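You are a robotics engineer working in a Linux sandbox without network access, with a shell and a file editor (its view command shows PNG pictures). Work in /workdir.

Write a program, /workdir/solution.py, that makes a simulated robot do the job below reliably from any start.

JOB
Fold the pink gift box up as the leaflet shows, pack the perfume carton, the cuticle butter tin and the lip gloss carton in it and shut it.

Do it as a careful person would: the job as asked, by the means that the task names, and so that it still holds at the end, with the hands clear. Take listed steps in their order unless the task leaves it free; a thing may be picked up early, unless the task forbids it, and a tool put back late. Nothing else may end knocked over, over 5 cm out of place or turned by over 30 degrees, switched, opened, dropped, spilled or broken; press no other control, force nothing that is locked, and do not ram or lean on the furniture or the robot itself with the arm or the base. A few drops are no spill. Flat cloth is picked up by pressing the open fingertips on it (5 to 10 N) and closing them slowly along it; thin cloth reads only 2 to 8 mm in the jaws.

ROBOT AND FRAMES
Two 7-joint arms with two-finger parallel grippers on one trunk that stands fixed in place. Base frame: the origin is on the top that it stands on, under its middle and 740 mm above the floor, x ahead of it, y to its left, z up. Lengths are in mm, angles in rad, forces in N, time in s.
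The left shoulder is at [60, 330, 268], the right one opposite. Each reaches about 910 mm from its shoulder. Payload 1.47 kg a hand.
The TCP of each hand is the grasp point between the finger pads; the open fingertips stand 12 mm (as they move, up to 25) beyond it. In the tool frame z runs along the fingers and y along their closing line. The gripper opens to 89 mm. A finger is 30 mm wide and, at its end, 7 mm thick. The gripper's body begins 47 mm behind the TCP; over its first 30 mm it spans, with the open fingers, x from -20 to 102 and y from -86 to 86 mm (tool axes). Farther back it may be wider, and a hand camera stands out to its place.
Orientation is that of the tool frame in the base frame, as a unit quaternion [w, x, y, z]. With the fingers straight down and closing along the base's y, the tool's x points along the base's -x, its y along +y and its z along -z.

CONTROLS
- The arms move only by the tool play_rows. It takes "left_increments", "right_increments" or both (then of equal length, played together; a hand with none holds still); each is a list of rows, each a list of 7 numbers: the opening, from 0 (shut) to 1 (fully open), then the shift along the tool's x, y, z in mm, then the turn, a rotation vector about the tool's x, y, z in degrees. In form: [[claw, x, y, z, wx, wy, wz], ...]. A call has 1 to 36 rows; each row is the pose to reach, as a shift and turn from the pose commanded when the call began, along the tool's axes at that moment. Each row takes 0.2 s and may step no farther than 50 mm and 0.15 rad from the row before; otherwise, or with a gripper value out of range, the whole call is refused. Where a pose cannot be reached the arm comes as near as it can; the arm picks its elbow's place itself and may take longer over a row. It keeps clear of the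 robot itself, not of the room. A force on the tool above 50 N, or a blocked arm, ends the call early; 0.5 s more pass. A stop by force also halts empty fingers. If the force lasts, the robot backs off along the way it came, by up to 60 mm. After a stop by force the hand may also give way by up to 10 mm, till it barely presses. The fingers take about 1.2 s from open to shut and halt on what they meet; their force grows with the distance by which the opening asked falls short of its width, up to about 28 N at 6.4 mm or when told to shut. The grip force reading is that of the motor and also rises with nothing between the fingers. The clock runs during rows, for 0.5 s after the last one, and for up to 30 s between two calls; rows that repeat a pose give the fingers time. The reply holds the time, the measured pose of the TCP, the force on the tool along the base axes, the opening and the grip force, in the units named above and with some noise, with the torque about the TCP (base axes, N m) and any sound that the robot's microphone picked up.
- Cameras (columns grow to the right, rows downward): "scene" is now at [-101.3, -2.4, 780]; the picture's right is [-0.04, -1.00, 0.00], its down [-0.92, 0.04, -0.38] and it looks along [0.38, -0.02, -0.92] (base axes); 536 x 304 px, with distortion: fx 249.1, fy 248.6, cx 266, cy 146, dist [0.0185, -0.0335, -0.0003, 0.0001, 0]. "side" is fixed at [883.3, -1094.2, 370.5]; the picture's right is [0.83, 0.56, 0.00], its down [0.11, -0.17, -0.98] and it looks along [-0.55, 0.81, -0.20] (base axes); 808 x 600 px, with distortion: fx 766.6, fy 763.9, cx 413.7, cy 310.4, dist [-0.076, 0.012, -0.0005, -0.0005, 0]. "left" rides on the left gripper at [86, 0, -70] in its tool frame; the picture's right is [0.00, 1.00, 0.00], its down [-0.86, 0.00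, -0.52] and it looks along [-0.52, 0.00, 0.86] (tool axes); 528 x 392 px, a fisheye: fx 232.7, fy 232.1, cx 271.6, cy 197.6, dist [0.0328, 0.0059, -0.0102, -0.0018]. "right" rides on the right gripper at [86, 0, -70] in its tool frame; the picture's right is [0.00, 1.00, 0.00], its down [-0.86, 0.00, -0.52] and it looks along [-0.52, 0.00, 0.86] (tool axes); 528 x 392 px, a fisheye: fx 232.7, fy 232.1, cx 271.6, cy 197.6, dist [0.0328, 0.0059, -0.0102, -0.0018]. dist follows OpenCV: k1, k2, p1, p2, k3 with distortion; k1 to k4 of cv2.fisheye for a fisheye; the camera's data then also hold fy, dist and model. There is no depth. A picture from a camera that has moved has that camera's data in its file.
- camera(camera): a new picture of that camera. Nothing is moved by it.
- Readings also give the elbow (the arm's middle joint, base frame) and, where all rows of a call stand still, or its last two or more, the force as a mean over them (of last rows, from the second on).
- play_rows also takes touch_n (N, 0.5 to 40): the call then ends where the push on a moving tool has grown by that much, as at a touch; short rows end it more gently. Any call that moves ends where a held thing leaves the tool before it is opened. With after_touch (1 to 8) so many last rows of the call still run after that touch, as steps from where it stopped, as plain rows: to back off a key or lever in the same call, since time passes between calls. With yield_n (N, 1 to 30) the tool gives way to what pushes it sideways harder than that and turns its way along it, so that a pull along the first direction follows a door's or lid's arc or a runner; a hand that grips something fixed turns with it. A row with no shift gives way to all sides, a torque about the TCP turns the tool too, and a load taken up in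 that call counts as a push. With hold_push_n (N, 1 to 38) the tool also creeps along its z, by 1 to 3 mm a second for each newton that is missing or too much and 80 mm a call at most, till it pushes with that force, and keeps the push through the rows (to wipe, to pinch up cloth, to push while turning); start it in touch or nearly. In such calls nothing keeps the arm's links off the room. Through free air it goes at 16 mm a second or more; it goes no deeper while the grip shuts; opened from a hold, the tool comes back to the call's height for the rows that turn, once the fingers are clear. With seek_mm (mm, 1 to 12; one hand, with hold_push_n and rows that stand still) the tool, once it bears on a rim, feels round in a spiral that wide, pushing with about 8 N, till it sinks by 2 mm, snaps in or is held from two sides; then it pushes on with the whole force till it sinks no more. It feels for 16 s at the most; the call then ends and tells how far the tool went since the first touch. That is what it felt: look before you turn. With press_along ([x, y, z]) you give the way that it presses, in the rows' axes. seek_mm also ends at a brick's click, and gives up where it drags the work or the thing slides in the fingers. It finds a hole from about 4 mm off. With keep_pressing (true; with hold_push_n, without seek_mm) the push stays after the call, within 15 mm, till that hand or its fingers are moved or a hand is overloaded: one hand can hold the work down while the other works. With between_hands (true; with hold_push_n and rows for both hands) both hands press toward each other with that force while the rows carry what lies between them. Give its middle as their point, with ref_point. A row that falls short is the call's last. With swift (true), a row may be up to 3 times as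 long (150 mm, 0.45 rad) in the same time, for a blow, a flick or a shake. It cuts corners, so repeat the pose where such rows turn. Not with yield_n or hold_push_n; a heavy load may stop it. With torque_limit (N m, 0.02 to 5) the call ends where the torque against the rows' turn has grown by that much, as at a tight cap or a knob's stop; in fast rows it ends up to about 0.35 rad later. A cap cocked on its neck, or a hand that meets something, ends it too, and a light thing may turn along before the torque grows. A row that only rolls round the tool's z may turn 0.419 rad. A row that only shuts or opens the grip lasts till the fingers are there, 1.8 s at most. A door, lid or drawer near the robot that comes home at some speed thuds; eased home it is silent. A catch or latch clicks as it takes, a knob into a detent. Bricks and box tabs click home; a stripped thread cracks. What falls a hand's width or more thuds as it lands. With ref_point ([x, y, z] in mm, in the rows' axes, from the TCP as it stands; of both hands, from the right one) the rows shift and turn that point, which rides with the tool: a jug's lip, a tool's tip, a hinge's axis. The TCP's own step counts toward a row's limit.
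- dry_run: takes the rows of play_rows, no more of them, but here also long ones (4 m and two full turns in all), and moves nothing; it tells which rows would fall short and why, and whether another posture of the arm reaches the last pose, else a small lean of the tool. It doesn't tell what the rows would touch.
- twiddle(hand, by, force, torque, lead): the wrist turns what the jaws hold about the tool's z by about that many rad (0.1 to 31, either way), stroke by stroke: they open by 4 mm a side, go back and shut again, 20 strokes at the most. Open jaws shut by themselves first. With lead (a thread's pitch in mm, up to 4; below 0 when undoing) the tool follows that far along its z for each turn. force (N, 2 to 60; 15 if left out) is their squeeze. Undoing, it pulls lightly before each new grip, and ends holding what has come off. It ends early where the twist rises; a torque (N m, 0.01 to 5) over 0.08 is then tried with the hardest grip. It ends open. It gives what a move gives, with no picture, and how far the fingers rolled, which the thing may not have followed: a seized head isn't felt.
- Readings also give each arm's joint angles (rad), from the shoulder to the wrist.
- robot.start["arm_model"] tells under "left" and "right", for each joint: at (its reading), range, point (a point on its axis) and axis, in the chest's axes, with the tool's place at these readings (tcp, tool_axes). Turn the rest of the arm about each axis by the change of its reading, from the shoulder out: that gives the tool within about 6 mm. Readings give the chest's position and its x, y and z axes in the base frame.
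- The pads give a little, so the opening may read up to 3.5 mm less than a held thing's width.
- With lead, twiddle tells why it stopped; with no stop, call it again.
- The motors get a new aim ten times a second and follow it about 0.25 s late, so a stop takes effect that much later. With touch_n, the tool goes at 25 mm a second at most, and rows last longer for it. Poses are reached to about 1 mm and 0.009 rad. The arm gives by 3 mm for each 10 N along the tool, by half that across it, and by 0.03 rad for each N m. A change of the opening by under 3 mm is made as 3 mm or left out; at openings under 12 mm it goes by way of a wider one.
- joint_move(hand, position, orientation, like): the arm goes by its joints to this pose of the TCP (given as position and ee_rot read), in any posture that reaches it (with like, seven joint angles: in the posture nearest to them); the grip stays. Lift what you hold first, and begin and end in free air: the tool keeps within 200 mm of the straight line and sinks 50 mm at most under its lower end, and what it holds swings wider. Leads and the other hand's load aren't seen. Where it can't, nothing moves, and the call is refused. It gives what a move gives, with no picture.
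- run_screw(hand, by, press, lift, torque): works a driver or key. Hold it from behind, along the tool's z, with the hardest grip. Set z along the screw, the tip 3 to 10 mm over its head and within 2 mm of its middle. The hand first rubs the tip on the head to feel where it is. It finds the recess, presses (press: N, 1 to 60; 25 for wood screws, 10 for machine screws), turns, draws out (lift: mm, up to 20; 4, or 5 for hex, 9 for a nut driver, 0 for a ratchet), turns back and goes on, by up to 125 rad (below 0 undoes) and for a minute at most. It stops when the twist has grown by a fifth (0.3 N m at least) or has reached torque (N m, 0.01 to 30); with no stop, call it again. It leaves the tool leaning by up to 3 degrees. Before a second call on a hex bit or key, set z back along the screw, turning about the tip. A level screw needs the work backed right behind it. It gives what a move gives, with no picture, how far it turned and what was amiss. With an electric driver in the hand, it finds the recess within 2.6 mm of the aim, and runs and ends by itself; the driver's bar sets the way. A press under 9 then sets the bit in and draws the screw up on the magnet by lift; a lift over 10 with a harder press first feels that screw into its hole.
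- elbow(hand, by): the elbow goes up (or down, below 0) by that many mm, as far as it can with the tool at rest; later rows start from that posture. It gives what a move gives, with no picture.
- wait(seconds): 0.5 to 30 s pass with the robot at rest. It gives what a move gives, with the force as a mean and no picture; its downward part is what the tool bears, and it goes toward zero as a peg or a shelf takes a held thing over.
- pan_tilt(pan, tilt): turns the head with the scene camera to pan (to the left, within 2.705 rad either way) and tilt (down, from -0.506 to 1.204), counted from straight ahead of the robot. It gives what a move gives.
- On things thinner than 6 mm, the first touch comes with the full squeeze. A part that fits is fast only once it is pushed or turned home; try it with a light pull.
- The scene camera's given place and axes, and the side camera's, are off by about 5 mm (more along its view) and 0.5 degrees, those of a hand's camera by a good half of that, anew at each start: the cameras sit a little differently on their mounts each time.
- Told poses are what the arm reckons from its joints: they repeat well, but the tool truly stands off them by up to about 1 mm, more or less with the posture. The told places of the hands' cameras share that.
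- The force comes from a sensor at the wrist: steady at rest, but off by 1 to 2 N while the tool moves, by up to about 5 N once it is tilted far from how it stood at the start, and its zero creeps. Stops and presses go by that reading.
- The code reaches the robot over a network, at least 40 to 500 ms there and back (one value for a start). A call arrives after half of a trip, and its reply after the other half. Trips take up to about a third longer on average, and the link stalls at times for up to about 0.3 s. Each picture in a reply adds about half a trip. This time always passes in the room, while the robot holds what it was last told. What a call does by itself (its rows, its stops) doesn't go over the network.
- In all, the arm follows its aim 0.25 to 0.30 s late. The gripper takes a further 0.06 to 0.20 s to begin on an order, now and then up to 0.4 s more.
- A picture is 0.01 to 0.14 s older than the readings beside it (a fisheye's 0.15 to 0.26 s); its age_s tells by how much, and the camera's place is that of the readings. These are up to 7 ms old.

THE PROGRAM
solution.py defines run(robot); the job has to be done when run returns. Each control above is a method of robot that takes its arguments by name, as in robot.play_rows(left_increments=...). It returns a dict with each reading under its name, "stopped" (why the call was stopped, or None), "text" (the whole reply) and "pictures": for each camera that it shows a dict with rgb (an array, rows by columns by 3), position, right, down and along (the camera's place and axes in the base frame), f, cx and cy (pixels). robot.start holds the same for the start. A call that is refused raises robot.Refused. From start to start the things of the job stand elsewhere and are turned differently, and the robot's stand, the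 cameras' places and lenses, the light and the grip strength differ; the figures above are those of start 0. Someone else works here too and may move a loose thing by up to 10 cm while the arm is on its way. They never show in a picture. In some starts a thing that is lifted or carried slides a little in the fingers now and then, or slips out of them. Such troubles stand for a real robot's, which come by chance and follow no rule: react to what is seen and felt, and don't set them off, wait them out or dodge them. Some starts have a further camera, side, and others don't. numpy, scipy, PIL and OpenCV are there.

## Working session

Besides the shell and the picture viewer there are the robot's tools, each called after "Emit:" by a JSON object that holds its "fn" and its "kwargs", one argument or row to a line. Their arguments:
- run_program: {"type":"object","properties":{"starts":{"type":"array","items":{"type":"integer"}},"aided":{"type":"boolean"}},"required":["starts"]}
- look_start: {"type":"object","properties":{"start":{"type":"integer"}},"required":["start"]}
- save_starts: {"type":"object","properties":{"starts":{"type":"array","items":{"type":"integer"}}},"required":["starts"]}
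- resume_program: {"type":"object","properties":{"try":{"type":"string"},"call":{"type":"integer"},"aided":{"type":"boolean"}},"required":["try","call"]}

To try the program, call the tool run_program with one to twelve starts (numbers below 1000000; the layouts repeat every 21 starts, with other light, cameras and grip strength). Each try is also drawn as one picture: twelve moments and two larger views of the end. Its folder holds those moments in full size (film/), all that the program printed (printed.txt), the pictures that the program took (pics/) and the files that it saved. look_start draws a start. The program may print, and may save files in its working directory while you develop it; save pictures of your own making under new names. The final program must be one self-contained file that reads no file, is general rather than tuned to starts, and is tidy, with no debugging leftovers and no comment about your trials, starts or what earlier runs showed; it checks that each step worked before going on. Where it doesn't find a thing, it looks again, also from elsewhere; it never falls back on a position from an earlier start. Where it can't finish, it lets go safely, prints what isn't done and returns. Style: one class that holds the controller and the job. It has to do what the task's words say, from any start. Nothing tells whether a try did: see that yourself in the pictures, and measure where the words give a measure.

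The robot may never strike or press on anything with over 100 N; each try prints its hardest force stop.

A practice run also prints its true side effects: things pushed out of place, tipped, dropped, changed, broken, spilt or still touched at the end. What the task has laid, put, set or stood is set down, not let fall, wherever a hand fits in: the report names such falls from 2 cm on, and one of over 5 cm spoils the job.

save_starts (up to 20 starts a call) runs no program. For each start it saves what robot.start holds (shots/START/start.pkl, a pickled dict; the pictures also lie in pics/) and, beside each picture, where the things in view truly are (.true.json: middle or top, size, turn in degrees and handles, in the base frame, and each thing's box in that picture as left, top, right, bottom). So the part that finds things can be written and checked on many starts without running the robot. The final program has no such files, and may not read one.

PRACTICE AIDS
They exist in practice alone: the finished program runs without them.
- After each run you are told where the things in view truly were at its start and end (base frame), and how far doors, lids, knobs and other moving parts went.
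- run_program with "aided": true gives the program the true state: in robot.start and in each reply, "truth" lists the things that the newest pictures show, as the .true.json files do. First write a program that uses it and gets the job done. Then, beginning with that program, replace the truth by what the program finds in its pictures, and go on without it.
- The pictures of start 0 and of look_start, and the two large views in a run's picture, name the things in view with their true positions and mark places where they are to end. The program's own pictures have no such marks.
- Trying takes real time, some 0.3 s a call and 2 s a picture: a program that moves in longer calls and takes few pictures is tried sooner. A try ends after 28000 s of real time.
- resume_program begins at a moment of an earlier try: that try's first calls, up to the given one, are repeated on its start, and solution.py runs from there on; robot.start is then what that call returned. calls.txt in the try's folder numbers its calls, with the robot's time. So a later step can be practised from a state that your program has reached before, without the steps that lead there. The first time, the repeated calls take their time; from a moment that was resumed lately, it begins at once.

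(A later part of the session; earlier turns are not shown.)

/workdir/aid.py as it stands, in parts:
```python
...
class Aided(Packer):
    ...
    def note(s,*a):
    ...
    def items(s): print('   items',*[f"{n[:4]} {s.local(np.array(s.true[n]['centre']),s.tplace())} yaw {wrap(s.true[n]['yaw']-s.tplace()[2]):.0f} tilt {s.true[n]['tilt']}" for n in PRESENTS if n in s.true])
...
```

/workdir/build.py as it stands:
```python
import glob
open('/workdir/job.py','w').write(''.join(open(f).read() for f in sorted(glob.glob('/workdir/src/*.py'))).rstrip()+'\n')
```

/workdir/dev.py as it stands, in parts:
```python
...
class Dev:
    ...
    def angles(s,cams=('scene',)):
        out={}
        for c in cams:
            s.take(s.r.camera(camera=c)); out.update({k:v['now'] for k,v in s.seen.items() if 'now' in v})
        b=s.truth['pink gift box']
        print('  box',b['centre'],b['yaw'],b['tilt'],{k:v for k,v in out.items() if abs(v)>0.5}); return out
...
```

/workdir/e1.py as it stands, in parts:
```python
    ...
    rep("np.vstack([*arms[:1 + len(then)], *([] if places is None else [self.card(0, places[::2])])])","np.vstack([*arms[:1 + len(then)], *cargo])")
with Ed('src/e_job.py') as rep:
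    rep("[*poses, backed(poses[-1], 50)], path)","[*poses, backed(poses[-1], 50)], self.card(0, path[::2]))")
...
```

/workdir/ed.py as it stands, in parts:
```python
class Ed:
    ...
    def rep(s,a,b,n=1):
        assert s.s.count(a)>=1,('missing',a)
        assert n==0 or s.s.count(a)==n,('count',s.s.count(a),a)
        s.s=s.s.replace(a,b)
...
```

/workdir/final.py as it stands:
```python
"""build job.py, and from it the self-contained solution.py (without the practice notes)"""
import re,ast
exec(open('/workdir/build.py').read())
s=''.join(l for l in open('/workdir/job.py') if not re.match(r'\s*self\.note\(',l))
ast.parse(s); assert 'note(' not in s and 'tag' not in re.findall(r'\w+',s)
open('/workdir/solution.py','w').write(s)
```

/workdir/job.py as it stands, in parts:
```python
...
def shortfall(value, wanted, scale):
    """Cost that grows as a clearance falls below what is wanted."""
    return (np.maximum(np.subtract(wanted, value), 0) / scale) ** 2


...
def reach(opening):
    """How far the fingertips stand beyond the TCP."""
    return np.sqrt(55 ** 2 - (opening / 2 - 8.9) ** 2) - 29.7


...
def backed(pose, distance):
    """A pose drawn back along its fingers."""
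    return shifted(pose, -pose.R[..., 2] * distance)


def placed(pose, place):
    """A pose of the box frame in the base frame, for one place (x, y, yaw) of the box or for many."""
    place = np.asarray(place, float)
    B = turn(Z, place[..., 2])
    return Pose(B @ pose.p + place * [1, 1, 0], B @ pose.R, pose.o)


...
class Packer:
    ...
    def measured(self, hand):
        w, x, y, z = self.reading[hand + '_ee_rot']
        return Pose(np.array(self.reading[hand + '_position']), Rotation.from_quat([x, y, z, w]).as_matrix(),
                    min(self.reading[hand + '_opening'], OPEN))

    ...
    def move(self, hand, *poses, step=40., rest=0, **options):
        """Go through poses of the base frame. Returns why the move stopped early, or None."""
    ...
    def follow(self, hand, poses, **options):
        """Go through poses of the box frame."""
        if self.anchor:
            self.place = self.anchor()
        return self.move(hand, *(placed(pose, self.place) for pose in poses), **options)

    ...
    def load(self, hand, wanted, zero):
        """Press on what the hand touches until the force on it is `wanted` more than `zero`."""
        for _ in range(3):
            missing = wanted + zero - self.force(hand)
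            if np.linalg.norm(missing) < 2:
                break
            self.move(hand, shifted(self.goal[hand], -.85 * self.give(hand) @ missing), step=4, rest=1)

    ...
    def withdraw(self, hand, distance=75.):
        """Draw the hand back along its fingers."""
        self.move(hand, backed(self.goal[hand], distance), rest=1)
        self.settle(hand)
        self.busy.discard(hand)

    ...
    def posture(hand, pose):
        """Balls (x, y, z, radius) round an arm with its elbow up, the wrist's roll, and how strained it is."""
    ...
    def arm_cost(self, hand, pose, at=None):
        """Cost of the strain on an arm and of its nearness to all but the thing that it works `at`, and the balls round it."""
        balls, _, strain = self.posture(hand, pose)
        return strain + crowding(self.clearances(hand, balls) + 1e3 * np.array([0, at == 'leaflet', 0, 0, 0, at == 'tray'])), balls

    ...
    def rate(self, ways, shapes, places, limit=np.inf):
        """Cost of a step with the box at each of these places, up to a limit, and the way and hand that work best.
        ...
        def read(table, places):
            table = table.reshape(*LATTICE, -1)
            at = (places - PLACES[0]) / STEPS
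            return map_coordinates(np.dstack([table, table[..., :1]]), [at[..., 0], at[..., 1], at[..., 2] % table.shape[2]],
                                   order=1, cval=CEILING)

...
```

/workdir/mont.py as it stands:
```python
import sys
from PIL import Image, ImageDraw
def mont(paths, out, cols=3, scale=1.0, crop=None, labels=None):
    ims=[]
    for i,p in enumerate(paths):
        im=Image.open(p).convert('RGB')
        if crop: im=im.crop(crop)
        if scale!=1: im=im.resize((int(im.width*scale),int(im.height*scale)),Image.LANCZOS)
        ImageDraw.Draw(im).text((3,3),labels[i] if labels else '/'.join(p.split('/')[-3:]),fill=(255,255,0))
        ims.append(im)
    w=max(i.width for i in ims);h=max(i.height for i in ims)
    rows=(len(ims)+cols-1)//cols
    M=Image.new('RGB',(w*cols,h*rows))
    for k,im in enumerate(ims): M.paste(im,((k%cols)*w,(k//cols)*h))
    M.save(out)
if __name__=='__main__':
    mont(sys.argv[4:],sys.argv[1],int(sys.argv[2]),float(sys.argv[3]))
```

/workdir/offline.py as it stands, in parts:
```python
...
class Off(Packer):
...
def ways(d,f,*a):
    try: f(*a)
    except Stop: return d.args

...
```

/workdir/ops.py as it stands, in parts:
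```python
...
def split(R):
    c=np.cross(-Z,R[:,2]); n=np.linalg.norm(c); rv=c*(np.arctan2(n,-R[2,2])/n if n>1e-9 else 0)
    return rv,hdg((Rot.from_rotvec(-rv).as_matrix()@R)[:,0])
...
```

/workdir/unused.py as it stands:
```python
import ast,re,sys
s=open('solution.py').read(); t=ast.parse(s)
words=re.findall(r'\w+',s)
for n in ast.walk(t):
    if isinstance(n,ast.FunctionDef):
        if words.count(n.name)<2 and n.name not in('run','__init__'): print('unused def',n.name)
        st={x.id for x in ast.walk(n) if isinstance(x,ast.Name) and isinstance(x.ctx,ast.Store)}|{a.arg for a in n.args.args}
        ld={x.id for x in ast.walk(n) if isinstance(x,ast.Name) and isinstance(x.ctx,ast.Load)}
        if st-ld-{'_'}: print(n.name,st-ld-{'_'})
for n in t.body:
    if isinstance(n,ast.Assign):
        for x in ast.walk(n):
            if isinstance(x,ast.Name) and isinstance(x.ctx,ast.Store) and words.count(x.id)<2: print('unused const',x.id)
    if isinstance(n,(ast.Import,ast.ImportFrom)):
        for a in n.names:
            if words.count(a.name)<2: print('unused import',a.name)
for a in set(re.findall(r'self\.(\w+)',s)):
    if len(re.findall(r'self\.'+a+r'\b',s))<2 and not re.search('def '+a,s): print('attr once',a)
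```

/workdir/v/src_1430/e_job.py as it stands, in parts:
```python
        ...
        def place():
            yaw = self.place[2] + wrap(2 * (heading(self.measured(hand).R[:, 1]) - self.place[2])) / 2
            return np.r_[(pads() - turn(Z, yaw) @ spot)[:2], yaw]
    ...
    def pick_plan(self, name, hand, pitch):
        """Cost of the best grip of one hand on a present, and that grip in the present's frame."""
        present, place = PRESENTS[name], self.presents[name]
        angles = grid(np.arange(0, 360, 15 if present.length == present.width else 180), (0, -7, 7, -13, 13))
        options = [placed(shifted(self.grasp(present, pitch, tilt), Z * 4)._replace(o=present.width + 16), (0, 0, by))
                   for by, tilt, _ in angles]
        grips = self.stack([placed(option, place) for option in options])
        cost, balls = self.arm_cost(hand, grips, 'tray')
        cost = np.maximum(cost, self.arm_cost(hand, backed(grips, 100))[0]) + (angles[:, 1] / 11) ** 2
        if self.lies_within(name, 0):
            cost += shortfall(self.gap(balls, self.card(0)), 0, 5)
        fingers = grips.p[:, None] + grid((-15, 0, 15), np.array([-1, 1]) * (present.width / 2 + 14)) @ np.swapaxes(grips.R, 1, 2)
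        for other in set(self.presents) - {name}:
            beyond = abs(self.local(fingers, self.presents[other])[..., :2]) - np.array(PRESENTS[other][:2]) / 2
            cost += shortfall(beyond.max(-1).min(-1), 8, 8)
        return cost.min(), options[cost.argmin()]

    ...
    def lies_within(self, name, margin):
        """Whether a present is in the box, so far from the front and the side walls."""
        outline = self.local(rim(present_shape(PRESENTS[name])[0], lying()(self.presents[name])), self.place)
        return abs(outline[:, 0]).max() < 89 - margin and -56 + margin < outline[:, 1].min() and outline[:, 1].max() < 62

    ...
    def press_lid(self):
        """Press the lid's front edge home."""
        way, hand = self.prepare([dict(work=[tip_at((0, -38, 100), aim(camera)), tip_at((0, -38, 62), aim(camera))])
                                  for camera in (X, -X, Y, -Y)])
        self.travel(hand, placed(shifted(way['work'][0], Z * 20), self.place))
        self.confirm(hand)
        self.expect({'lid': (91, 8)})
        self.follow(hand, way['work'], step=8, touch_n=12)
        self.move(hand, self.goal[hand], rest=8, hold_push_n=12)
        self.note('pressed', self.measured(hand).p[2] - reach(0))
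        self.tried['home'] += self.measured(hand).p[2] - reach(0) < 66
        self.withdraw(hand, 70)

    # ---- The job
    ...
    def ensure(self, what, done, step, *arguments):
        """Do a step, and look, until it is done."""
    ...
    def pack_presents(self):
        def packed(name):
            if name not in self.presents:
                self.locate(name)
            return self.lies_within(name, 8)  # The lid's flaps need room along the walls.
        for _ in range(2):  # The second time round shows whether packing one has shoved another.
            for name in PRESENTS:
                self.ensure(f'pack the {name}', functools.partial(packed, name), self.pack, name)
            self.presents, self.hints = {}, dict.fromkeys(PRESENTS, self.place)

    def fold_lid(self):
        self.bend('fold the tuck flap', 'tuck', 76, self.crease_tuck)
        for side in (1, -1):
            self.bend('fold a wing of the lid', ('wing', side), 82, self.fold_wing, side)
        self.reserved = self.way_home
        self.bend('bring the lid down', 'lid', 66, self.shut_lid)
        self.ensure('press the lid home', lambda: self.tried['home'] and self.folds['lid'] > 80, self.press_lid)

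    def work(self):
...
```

```bash
cd /workdir; export OMP_NUM_THREADS=1; cat > t29.py <<'E'
from why import *
import glob,re,sys
S=pickle.load(open('/workdir/shots/5/start.pkl','rb'))
def states():
    yield '425','runs/094_start425/st.pkl','lip gloss carton'
    for run in sorted(glob.glob('runs/08[67]_*')):
        for n,name in re.findall(r'#(\d+) \S+ STEP pack the (.*)',open(run+'/full.txt').read()): yield run[5:],f'{run}/at{int(n):04d}.pkl',name.strip()
for tag,f,name in states():
    d=Off(R(S))
    for a,v in pickle.load(open(f,'rb')).items(): setattr(d,a,v[0] if a=='table' and isinstance(v,tuple) else v)
    if name not in d.presents: continue
    W,_,_=ways(d,d.pack,name); (c,),((way,hand),)=d.rate(W,(),d.place[None])
    pc,g=d.pick_plan(name,hand,way['pitch']); P=placed(g,d.presents[name])
    gap=min(d.gap(d.posture(hand,backed(P,b))[0][:20],d.card(0)) for b in (0,50,100))
    if gap<80 or c>4: print(tag,name[:4],hand,way['pitch'],'cost %.1f pick %.1f gap %d'%(c,pc,gap))
E
timeout 100 python t29.py
python - <<'E'
from ed import *
with Ed('src/e_job.py') as rep:
    rep('''        cost = np.maximum(cost, self.arm_cost(hand, backed(grips, 100))[0]) + (angles[:, 1] / 11) ** 2
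        if self.lies_within(name, 0):
            cost += shortfall(self.gap(balls, self.card(0)), 0, 5)
''','''        strain, above = self.arm_cost(hand, backed(grips, 100))
        cost, card = np.maximum(cost, strain) + (angles[:, 1] / 11) ** 2, self.card(0)
        if self.lies_within(name, 0):
            cost += shortfall(self.gap(balls, card), 0, 5)
        else:
            cost += shortfall(np.minimum(self.gap(balls[:, :20], card), self.gap(above[:, :20], card)), 70, 30)
''')
    rep('''"""Press the lid's front edge home."""''','''"""Press the lid's front edge home twice, and let it up gently, so that it does not spring back."""''')
    rep('''        self.follow(hand, way['work'], step=8, touch_n=12)
        self.move(hand, self.goal[hand], rest=8, hold_push_n=12)
        self.note('pressed', self.measured(hand).p[2] - reach(0))
        self.tried['home'] += self.measured(hand).p[2] - reach(0) < 66
        self.withdraw(hand, 70)
''','''        for _ in range(2):
            self.follow(hand, way['work'], step=8, touch_n=12)
            self.move(hand, self.goal[hand], rest=30, hold_push_n=12)
            home = self.measured(hand).p[2] - reach(0) < 66
            self.move(hand, backed(self.goal[hand], 12), step=1)
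        self.tried['home'] += home
        self.withdraw(hand, 60)
''')
    rep('''        self.ensure('press the lid home', lambda: self.tried['home'] and self.folds['lid'] > 80, self.press_lid)
''','''        # The lid's angle is seen only to a few degrees, so each time that it has been felt to be home counts too.
        self.ensure('press the lid home', lambda: self.tried['home'] and self.folds['lid'] + 2 * self.tried['home'] > 87,
                    self.press_lid)
''')
E
python build.py; echo ---; timeout 100 python t29.py
```

```text
425 lip  left 30 cost 0.3 pick 0.0 gap -5
086_start69 perf right 12 cost 2.5 pick 0.0 gap 59
086_start69 lip  right 12 cost 2.7 pick 0.0 gap 16
086_start81 perf right 12 cost 2.8 pick 0.4 gap 67
087_start110 perf left 30 cost 0.5 pick 0.2 gap 57
087_start110 cuti right 21 cost 0.5 pick 0.3 gap 77
087_start110 lip  left 30 cost 0.4 pick 0.0 gap -5
087_start115 perf right 21 cost 1.3 pick 0.0 gap 70
087_start115 lip  right 30 cost 2.0 pick 0.0 gap 40
087_start120 perf left 30 cost 1.2 pick 0.9 gap 79
087_start120 lip  right 12 cost 7.0 pick 6.8 gap 145
087_start123 perf right 12 cost 2.1 pick 0.3 gap 69
---
086_start69 lip  right 30 cost 3.4 pick 0.5 gap 49
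086_start81 perf right 12 cost 2.8 pick 0.5 gap 67
087_start110 perf left 30 cost 0.6 pick 0.3 gap 57
087_start110 cuti right 21 cost 0.5 pick 0.3 gap 77
087_start115 perf right 21 cost 1.3 pick 0.0 gap 70
087_start115 lip  right 30 cost 2.9 pick 0.9 gap 48
087_start120 perf left 30 cost 1.2 pick 0.9 gap 79
087_start120 lip  right 12 cost 7.0 pick 6.8 gap 145
087_start123 perf right 12 cost 2.1 pick 0.3 gap 69
```

```bash
cd /workdir; export OMP_NUM_THREADS=1; python final.py; python unused.py; cp solution.py v/solution_096.py; python -c "import solution"; sed -n '/def press_lid/,/self.withdraw(hand, 60)/p' solution.py; grep -n "note(\|pickle\|/workdir\|truth" solution.py; python - <<'E'
import glob
from mont import mont
P=[]
for s in (421,423,424,426,427,430,432,436,438,440):
    P.append(sorted(glob.glob(f'runs/093_start{s}/pics/*.png'),key=lambda p:int(p.split('/')[-1].split('_')[0]))[-11])
P+=[p for p in sorted(glob.glob('runs/093_start440/pics/*.png'),key=lambda p:int(p.split('/')[-1].split('_')[0]))[-9:-7]]
mont(P,'v/m.png',4,.6)
E
```

```text
search {'total'}
mounted {'self'}
scan_creases {'self'}
unused import numpy
    def press_lid(self):
        """Press the lid's front edge home twice, and let it up gently, so that it does not spring back."""
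        way, hand = self.prepare([dict(work=[tip_at((0, -38, 100), aim(camera)), tip_at((0, -38, 62), aim(camera))])
                                  for camera in (X, -X, Y, -Y)])
        self.travel(hand, placed(shifted(way['work'][0], Z * 20), self.place))
        self.confirm(hand)
        self.expect({'lid': (91, 8)})
        for _ in range(2):
            self.follow(hand, way['work'], step=8, touch_n=12)
            self.move(hand, self.goal[hand], rest=30, hold_push_n=12)
            home = self.measured(hand).p[2] - reach(0) < 66
            self.move(hand, backed(self.goal[hand], 12), step=1)
        self.tried['home'] += home
        self.withdraw(hand, 60)
```

View /workdir/v/m.png

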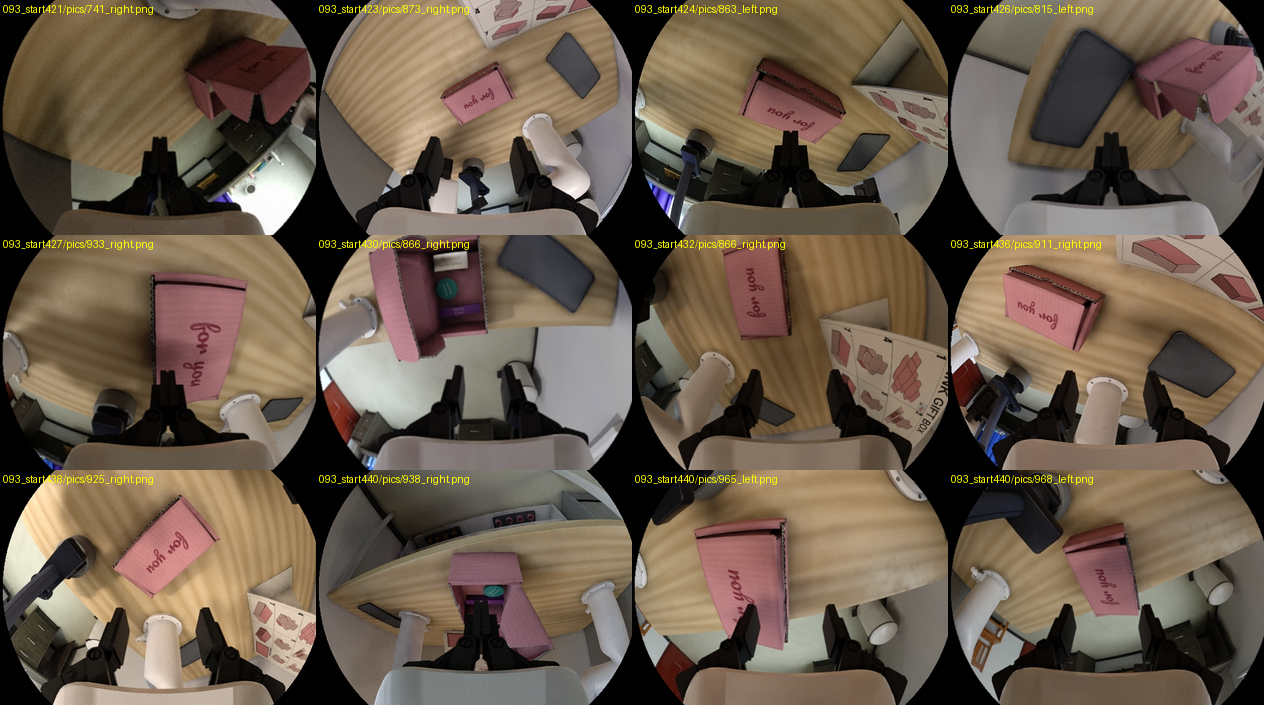

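Emit:
{"fn": "run_program", "kwargs": {
  "starts": [630,632,635,636,638,639,641,643,644,645,647,649]
}}

```text
start 630: the program ran to its end; ended at 2026 s after 777 calls; force stops 0; side effects: none; picture: runs/096_start630/film.png
truly, at the start (base frame, mm): pink gift box middle [196.0, -210.0, 2.0], turned 90.0 degrees; perfume carton middle [242.0, 240.0, 13.0], turned -6.0 degrees; pink gift box inside top [192.0, -210.0, 3.0], turned 90.0 degrees; cuticle butter tin middle [234.0, 160.0, 13.0], turned -6.0 degrees; lip gloss carton middle [249.0, 309.0, 13.0], turned -6.0 degrees; pink gift box right front ear middle [279.0, -96.0, 2.0], turned to -0.0 degrees (shut 90.0, open 0.0); present tray middle [241.0, 230.0, 5.0], turned -6.0 degrees; pink gift box front wall middle [281.0, -210.0, 2.0], turned to 0.0 degrees (shut 90.0, open 0.0); pink gift box right outer wall middle [195.0, -85.0, 2.0], turned to -0.0 degrees (shut 90.0, open 0.0); pink gift box right wall top middle [194.0, -51.0, 2.0], turned to 0.0 degrees (shut 90.0, open 0.0); pink gift box right inner wall middle [194.0, -16.0, 2.0], turned to 0.0 degrees (shut 90.0, open 0.0); pink gift box left front ear middle [280.0, -323.0, 2.0], turned to -0.0 degrees (shut 90.0, open 0.0); pink gift box right back ear middle [111.0, -97.0, 2.0], turned to 0.0 degrees (shut 90.0, open 0.0); pink gift box back wall middle [110.0, -211.0, 2.0], turned to -0.0 degrees (shut 90.0, open 0.0); pink gift box left outer wall middle [196.0, -335.0, 2.0], turned to -0.0 degrees (shut 90.0, open 0.0); pink gift box left wall top middle [197.0, -370.0, 2.0], turned to 0.0 degrees (shut 90.0, open 0.0)
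truly, at the end (base frame, mm): pink gift box middle [301.0, -198.0, 2.0], turned 90.0 degrees; perfume carton middle [292.0, -256.0, 12.0], turned 4.0 degrees; pink gift box inside top [297.0, -198.0, 3.0], turned 90.0 degrees; cuticle butter tin middle [279.0, -196.0, 12.0], turned -5.0 degrees; lip gloss carton middle [297.0, -146.0, 12.0], turned 0.0 degrees; pink gift box lid middle [301.0, -198.0, 62.0], turned to 91.3 degrees (shut 90.0, open 0.0); pink gift box front wall middle [356.0, -197.0, 33.0], turned to 89.2 degrees (shut 90.0, open 0.0); pink gift box tuck flap middle [353.0, -197.0, 32.0], turned to 88.3 degrees (shut 90.0, open 0.0); pink gift box left wall top middle [302.0, -288.0, 64.0], turned to 91.2 degrees (shut 90.0, open 0.0); pink gift box right wall top middle [301.0, -108.0, 64.0], turned to 94.1 degrees (shut 90.0, open 0.0); pink gift box left front ear middle [333.0, -288.0, 32.0], turned to 89.5 degrees (shut 90.0, open 0.0); pink gift box right front ear middle [331.0, -107.0, 32.0], turned to 89.5 degrees (shut 90.0, open 0.0); pink gift box right lid wing middle [300.0, -115.0, 39.0], turned to 89.0 degrees (shut 90.0, open 0.0); pink gift box left inner wall middle [302.0, -284.0, 33.0], turned to 88.2 degrees (shut 90.0, open 0.0); pink gift box left outer wall middle [302.0, -291.0, 33.0], turned to 89.6 degrees (shut 90.0, open 0.0); pink gift box right inner wall middle [301.0, -111.0, 33.0], turned to 85.3 degrees (shut 90.0, open 0.0)
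truly, parts that move: pink gift box right front ear turns from 90 (shut) to 0 (open) degrees: -0 at the start, -16.7 to 136.6 on the way, 89.5 at the end; pink gift box front wall turns from 90 (shut) to 0 (open) degrees: 0 at the start, 0 to 142.5 on the way, 89.2 at the end; pink gift box right outer wall turns from 90 (shut) to 0 (open) degrees: -0 at the start, -0 to 90.4 on the way, 89.6 at the end; pink gift box right wall top turns from 90 (shut) to 0 (open) degrees: 0 at the start, 0 to 96.7 on the way, 94.1 at the end; pink gift box right inner wall turns from 90 (shut) to 0 (open) degrees: 0 at the start, -0.1 to 108.7 on the way, 85.3 at the end; pink gift box left front ear turns from 90 (shut) to 0 (open) degrees: -0 at the start, -16.7 to 132.6 on the way, 89.5 at the end; pink gift box right back ear turns from 90 (shut) to 0 (open) degrees: 0 at the start, -0.9 to 135.7 on the way, 89.5 at the end; pink gift box back wall turns from 90 (shut) to 0 (open) degrees: -0 at the start, -0.1 to 140.2 on the way, 91.2 at the end
The box is folded, packed and shut.

start 632: the program ran to its end; ended at 2344 s after 856 calls; force stops 0; side effects: none; picture: runs/096_start632/film.png
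truly, at the start (base frame, mm): pink gift box middle [100.0, -158.0, 2.0], turned -94.0 degrees; perfume carton middle [186.0, -546.0, 13.0], turned -83.0 degrees; pink gift box inside top [104.0, -158.0, 3.0], turned -94.0 degrees; cuticle butter tin middle [107.0, -556.0, 13.0], turned -83.0 degrees; lip gloss carton middle [256.0, -538.0, 13.0], turned -83.0 degrees; gift box leaflet middle [492.0, -152.0, 133.0], turned -94.0 degrees; present tray middle [177.0, -548.0, 5.0], turned -83.0 degrees; pink gift box left lid wing middle [277.0, -65.0, 2.0], turned to 0.0 degrees (shut 90.0, open 0.0); pink gift box tuck flap middle [349.0, -175.0, 2.0], turned to -0.0 degrees (shut 90.0, open 0.0); pink gift box lid middle [269.0, -170.0, 2.0], turned to -0.0 degrees (shut 90.0, open 0.0); pink gift box left back ear middle [192.0, -50.0, 2.0], turned to 0.0 degrees (shut 90.0, open 0.0); pink gift box right inner wall middle [87.0, -352.0, 2.0], turned to 0.0 degrees (shut 90.0, open 0.0); pink gift box back wall middle [186.0, -164.0, 2.0], turned to -0.0 degrees (shut 90.0, open 0.0); pink gift box right lid wing middle [262.0, -275.0, 2.0], turned to 0.0 degrees (shut 90.0, open 0.0); pink gift box left wall top middle [111.0, 1.0, 2.0], turned to 0.0 degrees (shut 90.0, open 0.0); pink gift box left inner wall middle [114.0, 36.0, 2.0], turned to 0.0 degrees (shut 90.0, open 0.0)
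truly, at the end (base frame, mm): pink gift box middle [302.0, -199.0, 2.0], turned 91.0 degrees; perfume carton middle [295.0, -143.0, 12.0], turned -1.0 degrees; pink gift box inside top [298.0, -199.0, 3.0], turned 91.0 degrees; cuticle butter tin middle [282.0, -201.0, 12.0], turned -47.0 degrees; lip gloss carton middle [299.0, -255.0, 12.0], turned 2.0 degrees; pink gift box left wall top middle [303.0, -290.0, 64.0], turned to 92.3 degrees (shut 90.0, open 0.0); gift box leaflet middle [488.0, -152.0, 133.0], turned -93.0 degrees; pink gift box left front ear middle [334.0, -289.0, 32.0], turned to 89.5 degrees (shut 90.0, open 0.0); pink gift box left lid wing middle [302.0, -282.0, 39.0], turned to 89.0 degrees (shut 90.0, open 0.0); pink gift box left outer wall middle [303.0, -293.0, 33.0], turned to 89.6 degrees (shut 90.0, open 0.0); pink gift box left inner wall middle [303.0, -286.0, 33.0], turned to 87.0 degrees (shut 90.0, open 0.0); pink gift box left back ear middle [274.0, -290.0, 31.0], turned to 89.5 degrees (shut 90.0, open 0.0); pink gift box lid middle [302.0, -199.0, 62.0], turned to 91.3 degrees (shut 90.0, open 0.0); pink gift box right wall top middle [302.0, -109.0, 64.0], turned to 94.1 degrees (shut 90.0, open 0.0); pink gift box front wall middle [357.0, -199.0, 33.0], turned to 89.2 degrees (shut 90.0, open 0.0); pink gift box tuck flap middle [354.0, -199.0, 32.0], turned to 88.3 degrees (shut 90.0, open 0.0)
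truly, parts that move: pink gift box left lid wing turns from 90 (shut) to 0 (open) degrees: 0 at the start, 0 to 150.6 on the way, 89 at the end; pink gift box tuck flap turns from 90 (shut) to 0 (open) degrees: -0 at the start, -0 to 146.4 on the way, 88.3 at the end; pink gift box lid turns from 90 (shut) to 0 (open) degrees: -0 at the start, -34.7 to 91.3 on the way, 91.3 at the end; pink gift box left back ear turns from 90 (shut) to 0 (open) degrees: 0 at the start, -6.7 to 140.8 on the way, 89.5 at the end; pink gift box right inner wall turns from 90 (shut) to 0 (open) degrees: 0 at the start, 0 to 101.8 on the way, 85.3 at the end; pink gift box back wall turns from 90 (shut) to 0 (open) degrees: -0 at the start, -0.1 to 139.3 on the way, 91.2 at the end; pink gift box right lid wing turns from 90 (shut) to 0 (open) degrees: 0 at the start, -1.1 to 152.1 on the way, 90.1 at the end; pink gift box left wall top turns from 90 (shut) to 0 (open) degrees: 0 at the start, -1 to 97.2 on the way, 92.3 at the end
The box is folded, packed and shut.

start 635: the program ran to its end; ended at 1865 s after 766 calls; force stops 0; side effects: none; picture: runs/096_start635/film.png
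truly, at the start (base frame, mm): pink gift box middle [210.0, -188.0, 2.0], turned 116.0 degrees; perfume carton middle [174.0, 188.0, 13.0], turned -98.0 degrees; pink gift box inside top [207.0, -190.0, 3.0], turned 116.0 degrees; cuticle butter tin middle [95.0, 199.0, 13.0], turned -98.0 degrees; lip gloss carton middle [243.0, 179.0, 13.0], turned -98.0 degrees; pink gift box front wall middle [287.0, -150.0, 2.0], turned to 0.0 degrees (shut 90.0, open 0.0); pink gift box left front ear middle [336.0, -253.0, 2.0], turned to -0.0 degrees (shut 90.0, open 0.0); pink gift box right front ear middle [235.0, -49.0, 2.0], turned to -0.0 degrees (shut 90.0, open 0.0); pink gift box left outer wall middle [266.0, -300.0, 2.0], turned to -0.0 degrees (shut 90.0, open 0.0); present tray middle [164.0, 190.0, 5.0], turned -98.0 degrees; pink gift box left wall top middle [281.0, -331.0, 2.0], turned to 0.0 degrees (shut 90.0, open 0.0); pink gift box right outer wall middle [155.0, -76.0, 2.0], turned to -0.0 degrees (shut 90.0, open 0.0); pink gift box left inner wall middle [296.0, -362.0, 2.0], turned to 0.0 degrees (shut 90.0, open 0.0); pink gift box right wall top middle [139.0, -45.0, 2.0], turned to 0.0 degrees (shut 90.0, open 0.0); pink gift box back wall middle [133.0, -226.0, 2.0], turned to -0.0 degrees (shut 90.0, open 0.0); pink gift box left back ear middle [185.0, -327.0, 2.0], turned to 0.0 degrees (shut 90.0, open 0.0)
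truly, at the end (base frame, mm): pink gift box middle [303.0, -488.0, 2.0], turned 76.0 degrees; perfume carton middle [289.0, -513.0, 12.0], turned -11.0 degrees; pink gift box inside top [299.0, -487.0, 3.0], turned 76.0 degrees; cuticle butter tin middle [290.0, -469.0, 12.0], turned -66.0 degrees; lip gloss carton middle [313.0, -432.0, 12.0], turned 168.0 degrees; pink gift box right wall top middle [326.0, -400.0, 64.0], turned to 91.9 degrees (shut 90.0, open 0.0); pink gift box right outer wall middle [327.0, -397.0, 33.0], turned to 89.6 degrees (shut 90.0, open 0.0); pink gift box right back ear middle [297.0, -393.0, 31.0], turned to 89.5 degrees (shut 90.0, open 0.0); pink gift box right lid wing middle [323.0, -408.0, 39.0], turned to 89.0 degrees (shut 90.0, open 0.0); pink gift box right inner wall middle [325.0, -404.0, 33.0], turned to 87.5 degrees (shut 90.0, open 0.0); pink gift box right front ear middle [355.0, -408.0, 32.0], turned to 89.5 degrees (shut 90.0, open 0.0); pink gift box left back ear middle [252.0, -568.0, 31.0], turned to 89.5 degrees (shut 90.0, open 0.0); pink gift box left wall top middle [281.0, -575.0, 64.0], turned to 92.4 degrees (shut 90.0, open 0.0); pink gift box left lid wing middle [282.0, -567.0, 39.0], turned to 89.0 degrees (shut 90.0, open 0.0); pink gift box back wall middle [252.0, -474.0, 33.0], turned to 91.2 degrees (shut 90.0, open 0.0); pink gift box left outer wall middle [280.0, -578.0, 33.0], turned to 89.6 degrees (shut 90.0, open 0.0)
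truly, parts that move: pink gift box front wall turns from 90 (shut) to 0 (open) degrees: 0 at the start, 0 to 142.7 on the way, 89.2 at the end; pink gift box left front ear turns from 90 (shut) to 0 (open) degrees: -0 at the start, -17.4 to 139.4 on the way, 89.5 at the end; pink gift box right front ear turns from 90 (shut) to 0 (open) degrees: -0 at the start, -17.4 to 140 on the way, 89.5 at the end; pink gift box left outer wall turns from 90 (shut) to 0 (open) degrees: -0 at the start, -0 to 90.4 on the way, 89.6 at the end; pink gift box left wall top turns from 90 (shut) to 0 (open) degrees: 0 at the start, -2 to 97 on the way, 92.4 at the end; pink gift box right outer wall turns from 90 (shut) to 0 (open) degrees: -0 at the start, -0 to 90.4 on the way, 89.6 at the end; pink gift box left inner wall turns from 90 (shut) to 0 (open) degrees: 0 at the start, 0 to 108.5 on the way, 86.9 at the end; pink gift box right wall top turns from 90 (shut) to 0 (open) degrees: 0 at the start, 0 to 96.6 on the way, 91.9 at the end
The box is folded, packed and shut.

start 636: the program ran to its end; ended at 2457 s after 846 calls; force stops 0; side effects: none; picture: runs/096_start636/film.png
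truly, at the start (base frame, mm): pink gift box middle [144.0, -140.0, 2.0], turned 71.0 degrees; perfume carton middle [428.0, 42.0, 13.0], turned 142.0 degrees; pink gift box inside top [140.0, -139.0, 3.0], turned 71.0 degrees; cuticle butter tin middle [477.0, 106.0, 13.0], turned 142.0 degrees; lip gloss carton middle [386.0, -13.0, 13.0], turned 142.0 degrees; present tray middle [434.0, 50.0, 5.0], turned 142.0 degrees; pink gift box right front ear middle [261.0, -61.0, 2.0], turned to -0.0 degrees (shut 90.0, open 0.0); pink gift box front wall middle [224.0, -169.0, 2.0], turned to 0.0 degrees (shut 90.0, open 0.0); pink gift box right inner wall middle [208.0, 43.0, 2.0], turned to 0.0 degrees (shut 90.0, open 0.0); pink gift box left front ear middle [185.0, -276.0, 2.0], turned to -0.0 degrees (shut 90.0, open 0.0); pink gift box right wall top middle [197.0, 10.0, 2.0], turned to 0.0 degrees (shut 90.0, open 0.0); pink gift box right outer wall middle [185.0, -22.0, 2.0], turned to -0.0 degrees (shut 90.0, open 0.0); pink gift box right back ear middle [102.0, -5.0, 2.0], turned to 0.0 degrees (shut 90.0, open 0.0); pink gift box left outer wall middle [102.0, -258.0, 2.0], turned to -0.0 degrees (shut 90.0, open 0.0); pink gift box left wall top middle [90.0, -291.0, 2.0], turned to 0.0 degrees (shut 90.0, open 0.0)
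truly, at the end (base frame, mm): pink gift box middle [199.0, 45.0, 2.0], turned -151.0 degrees; perfume carton middle [247.0, 65.0, 12.0], turned 121.0 degrees; pink gift box inside top [201.0, 41.0, 3.0], turned -151.0 degrees; cuticle butter tin middle [208.0, 27.0, 12.0], turned 118.0 degrees; lip gloss carton middle [154.0, 14.0, 12.0], turned -61.0 degrees; pink gift box back wall middle [225.0, -2.0, 33.0], turned to 91.2 degrees (shut 90.0, open 0.0); pink gift box left back ear middle [292.0, 63.0, 31.0], turned to 89.5 degrees (shut 90.0, open 0.0); pink gift box left wall top middle [277.0, 89.0, 64.0], turned to 91.8 degrees (shut 90.0, open 0.0); pink gift box lid middle [199.0, 44.0, 62.0], turned to 91.2 degrees (shut 90.0, open 0.0); pink gift box left front ear middle [262.0, 116.0, 32.0], turned to 89.5 degrees (shut 90.0, open 0.0); pink gift box left lid wing middle [271.0, 84.0, 39.0], turned to 89.0 degrees (shut 90.0, open 0.0); pink gift box left outer wall middle [280.0, 91.0, 33.0], turned to 89.6 degrees (shut 90.0, open 0.0); pink gift box left inner wall middle [274.0, 87.0, 33.0], turned to 87.5 degrees (shut 90.0, open 0.0); pink gift box right back ear middle [135.0, -25.0, 31.0], turned to 89.5 degrees (shut 90.0, open 0.0); pink gift box right wall top middle [120.0, 0.0, 64.0], turned to 94.0 degrees (shut 90.0, open 0.0); present tray middle [444.0, 71.0, 5.0], turned 136.0 degrees
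truly, parts that move: pink gift box right front ear turns from 90 (shut) to 0 (open) degrees: -0 at the start, -11.3 to 137.8 on the way, 89.5 at the end; pink gift box front wall turns from 90 (shut) to 0 (open) degrees: 0 at the start, 0 to 140.4 on the way, 89.2 at the end; pink gift box right inner wall turns from 90 (shut) to 0 (open) degrees: 0 at the start, -0.1 to 110 on the way, 85.4 at the end; pink gift box left front ear turns from 90 (shut) to 0 (open) degrees: -0 at the start, -11.3 to 138.8 on the way, 89.5 at the end; pink gift box right wall top turns from 90 (shut) to 0 (open) degrees: 0 at the start, -2.4 to 94.8 on the way, 94 at the end; pink gift box right outer wall turns from 90 (shut) to 0 (open) degrees: -0 at the start, -0 to 90.4 on the way, 89.6 at the end; pink gift box right back ear turns from 90 (shut) to 0 (open) degrees: 0 at the start, -1 to 138.4 on the way, 89.5 at the end; pink gift box left outer wall turns from 90 (shut) to 0 (open) degrees: -0 at the start, -0.1 to 90.4 on the way, 89.6 at the end
The box is folded, packed and shut.

start 638: the program ran to its end; ended at 2369 s after 842 calls; force stops 0; side effects: none; picture: runs/096_start638/film.png
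truly, at the start (base frame, mm): pink gift box middle [162.0, 44.0, 2.0], turned 72.0 degrees; perfume carton middle [137.0, 498.0, 13.0], turned -71.0 degrees; pink gift box inside top [159.0, 45.0, 3.0], turned 72.0 degrees; cuticle butter tin middle [62.0, 472.0, 13.0], turned -71.0 degrees; lip gloss carton middle [203.0, 521.0, 13.0], turned -71.0 degrees; present tray middle [128.0, 495.0, 5.0], turned -71.0 degrees; pink gift box right front ear middle [277.0, 127.0, 2.0], turned to -0.0 degrees (shut 90.0, open 0.0); pink gift box front wall middle [244.0, 18.0, 2.0], turned to 0.0 degrees (shut 90.0, open 0.0); pink gift box left front ear middle [208.0, -90.0, 2.0], turned to -0.0 degrees (shut 90.0, open 0.0)
truly, at the end (base frame, mm): pink gift box middle [179.0, 56.0, 2.0], turned -150.0 degrees; perfume carton middle [227.0, 69.0, 12.0], turned -62.0 degrees; pink gift box inside top [181.0, 52.0, 3.0], turned -150.0 degrees; cuticle butter tin middle [185.0, 31.0, 12.0], turned -17.0 degrees; lip gloss carton middle [131.0, 25.0, 12.0], turned -61.0 degrees; pink gift box lid middle [179.0, 55.0, 62.0], turned to 91.3 degrees (shut 90.0, open 0.0); pink gift box front wall middle [152.0, 103.0, 33.0], turned to 89.4 degrees (shut 90.0, open 0.0); pink gift box tuck flap middle [153.0, 100.0, 32.0], turned to 88.2 degrees (shut 90.0, open 0.0); pink gift box left wall top middle [257.0, 101.0, 64.0], turned to 91.6 degrees (shut 90.0, open 0.0); pink gift box right wall top middle [101.0, 10.0, 64.0], turned to 94.0 degrees (shut 90.0, open 0.0); pink gift box left lid wing middle [250.0, 96.0, 39.0], turned to 90.5 degrees (shut 90.0, open 0.0); pink gift box right lid wing middle [109.0, 14.0, 39.0], turned to 90.4 degrees (shut 90.0, open 0.0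); pink gift box left front ear middle [242.0, 128.0, 32.0], turned to 89.5 degrees (shut 90.0, open 0.0); pink gift box left inner wall middle [254.0, 99.0, 33.0], turned to 87.7 degrees (shut 90.0, open 0.0); pink gift box back wall middle [206.0, 10.0, 33.0], turned to 91.0 degrees (shut 90.0, open 0.0); pink gift box right front ear middle [86.0, 37.0, 32.0], turned to 89.5 degrees (shut 90.0, open 0.0)
truly, parts that move: pink gift box right front ear turns from 90 (shut) to 0 (open) degrees: -0 at the start, -18.2 to 139 on the way, 89.5 at the end; pink gift box front wall turns from 90 (shut) to 0 (open) degrees: 0 at the start, 0 to 143 on the way, 89.4 at the end; pink gift box left front ear turns from 90 (shut) to 0 (open) degrees: -0 at the start, -18.2 to 136.2 on the way, 89.5 at the end; pink gift box right outer wall turns from 90 (shut) to 0 (open) degrees: -0 at the start, -0 to 90.4 on the way, 89.6 at the end; pink gift box right wall top turns from 90 (shut) to 0 (open) degrees: 0 at the start, -0.9 to 94.6 on the way, 94 at the end; pink gift box right inner wall turns from 90 (shut) to 0 (open) degrees: 0 at the start, 0 to 108.6 on the way, 85.2 at the end; pink gift box right back ear turns from 90 (shut) to 0 (open) degrees: 0 at the start, -8.5 to 133.2 on the way, 89.5 at the end; pink gift box back wall turns from 90 (shut) to 0 (open) degrees: -0 at the start, -0.1 to 140.3 on the way, 91 at the end
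1452 s: trying again to roll a side wall in: there is no free way for the right hand
The box is folded, packed and shut.

start 639: the program ran to its end; ended at 1832 s after 756 calls; force stops 0; side effects: none; picture: runs/096_start639/film.png
truly, at the start (base frame, mm): pink gift box middle [184.0, -114.0, 2.0], turned 56.0 degrees; perfume carton middle [505.0, 158.0, 13.0], turned -65.0 degrees; pink gift box inside top [181.0, -111.0, 3.0], turned 56.0 degrees; cuticle butter tin middle [432.0, 125.0, 13.0], turned -65.0 degrees; lip gloss carton middle [569.0, 187.0, 13.0], turned -65.0 degrees; present tray middle [496.0, 154.0, 5.0], turned -65.0 degrees; pink gift box right front ear middle [318.0, -66.0, 2.0], turned to -0.0 degrees (shut 90.0, open 0.0); pink gift box front wall middle [255.0, -161.0, 2.0], turned to 0.0 degrees (shut 90.0, open 0.0); pink gift box right inner wall middle [292.0, 48.0, 2.0], turned to 0.0 degrees (shut 90.0, open 0.0); pink gift box right outer wall middle [254.0, -10.0, 2.0], turned to -0.0 degrees (shut 90.0, open 0.0); pink gift box left front ear middle [191.0, -255.0, 2.0], turned to -0.0 degrees (shut 90.0, open 0.0); pink gift box right wall top middle [273.0, 19.0, 2.0], turned to 0.0 degrees (shut 90.0, open 0.0); pink gift box left outer wall middle [115.0, -218.0, 2.0], turned to -0.0 degrees (shut 90.0, open 0.0); pink gift box right back ear middle [178.0, 28.0, 2.0], turned to 0.0 degrees (shut 90.0, open 0.0); pink gift box back wall middle [113.0, -66.0, 2.0], turned to -0.0 degrees (shut 90.0, open 0.0); pink gift box left wall top middle [96.0, -247.0, 2.0], turned to 0.0 degrees (shut 90.0, open 0.0)
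truly, at the end (base frame, mm): pink gift box middle [341.0, -18.0, 2.0], turned 106.0 degrees; perfume carton middle [349.0, -75.0, 12.0], turned 18.0 degrees; pink gift box inside top [337.0, -19.0, 3.0], turned 106.0 degrees; cuticle butter tin middle [318.0, -21.0, 12.0], turned -50.0 degrees; lip gloss carton middle [323.0, 34.0, 12.0], turned 14.0 degrees; pink gift box right wall top middle [317.0, 69.0, 64.0], turned to 94.4 degrees (shut 90.0, open 0.0); pink gift box right back ear middle [288.0, 61.0, 31.0], turned to 89.5 degrees (shut 90.0, open 0.0); pink gift box right lid wing middle [318.0, 61.0, 39.0], turned to 89.0 degrees (shut 90.0, open 0.0); pink gift box right outer wall middle [316.0, 72.0, 33.0], turned to 89.6 degrees (shut 90.0, open 0.0); pink gift box right inner wall middle [318.0, 65.0, 33.0], turned to 85.0 degrees (shut 90.0, open 0.0); pink gift box lid middle [340.0, -18.0, 62.0], turned to 91.2 degrees (shut 90.0, open 0.0); pink gift box back wall middle [289.0, -32.0, 33.0], turned to 91.2 degrees (shut 90.0, open 0.0); pink gift box right front ear middle [346.0, 77.0, 32.0], turned to 89.5 degrees (shut 90.0, open 0.0); present tray middle [494.0, 156.0, 5.0], turned -66.0 degrees; pink gift box tuck flap middle [390.0, -4.0, 32.0], turned to 88.4 degrees (shut 90.0, open 0.0); pink gift box front wall middle [393.0, -4.0, 33.0], turned to 89.2 degrees (shut 90.0, open 0.0)
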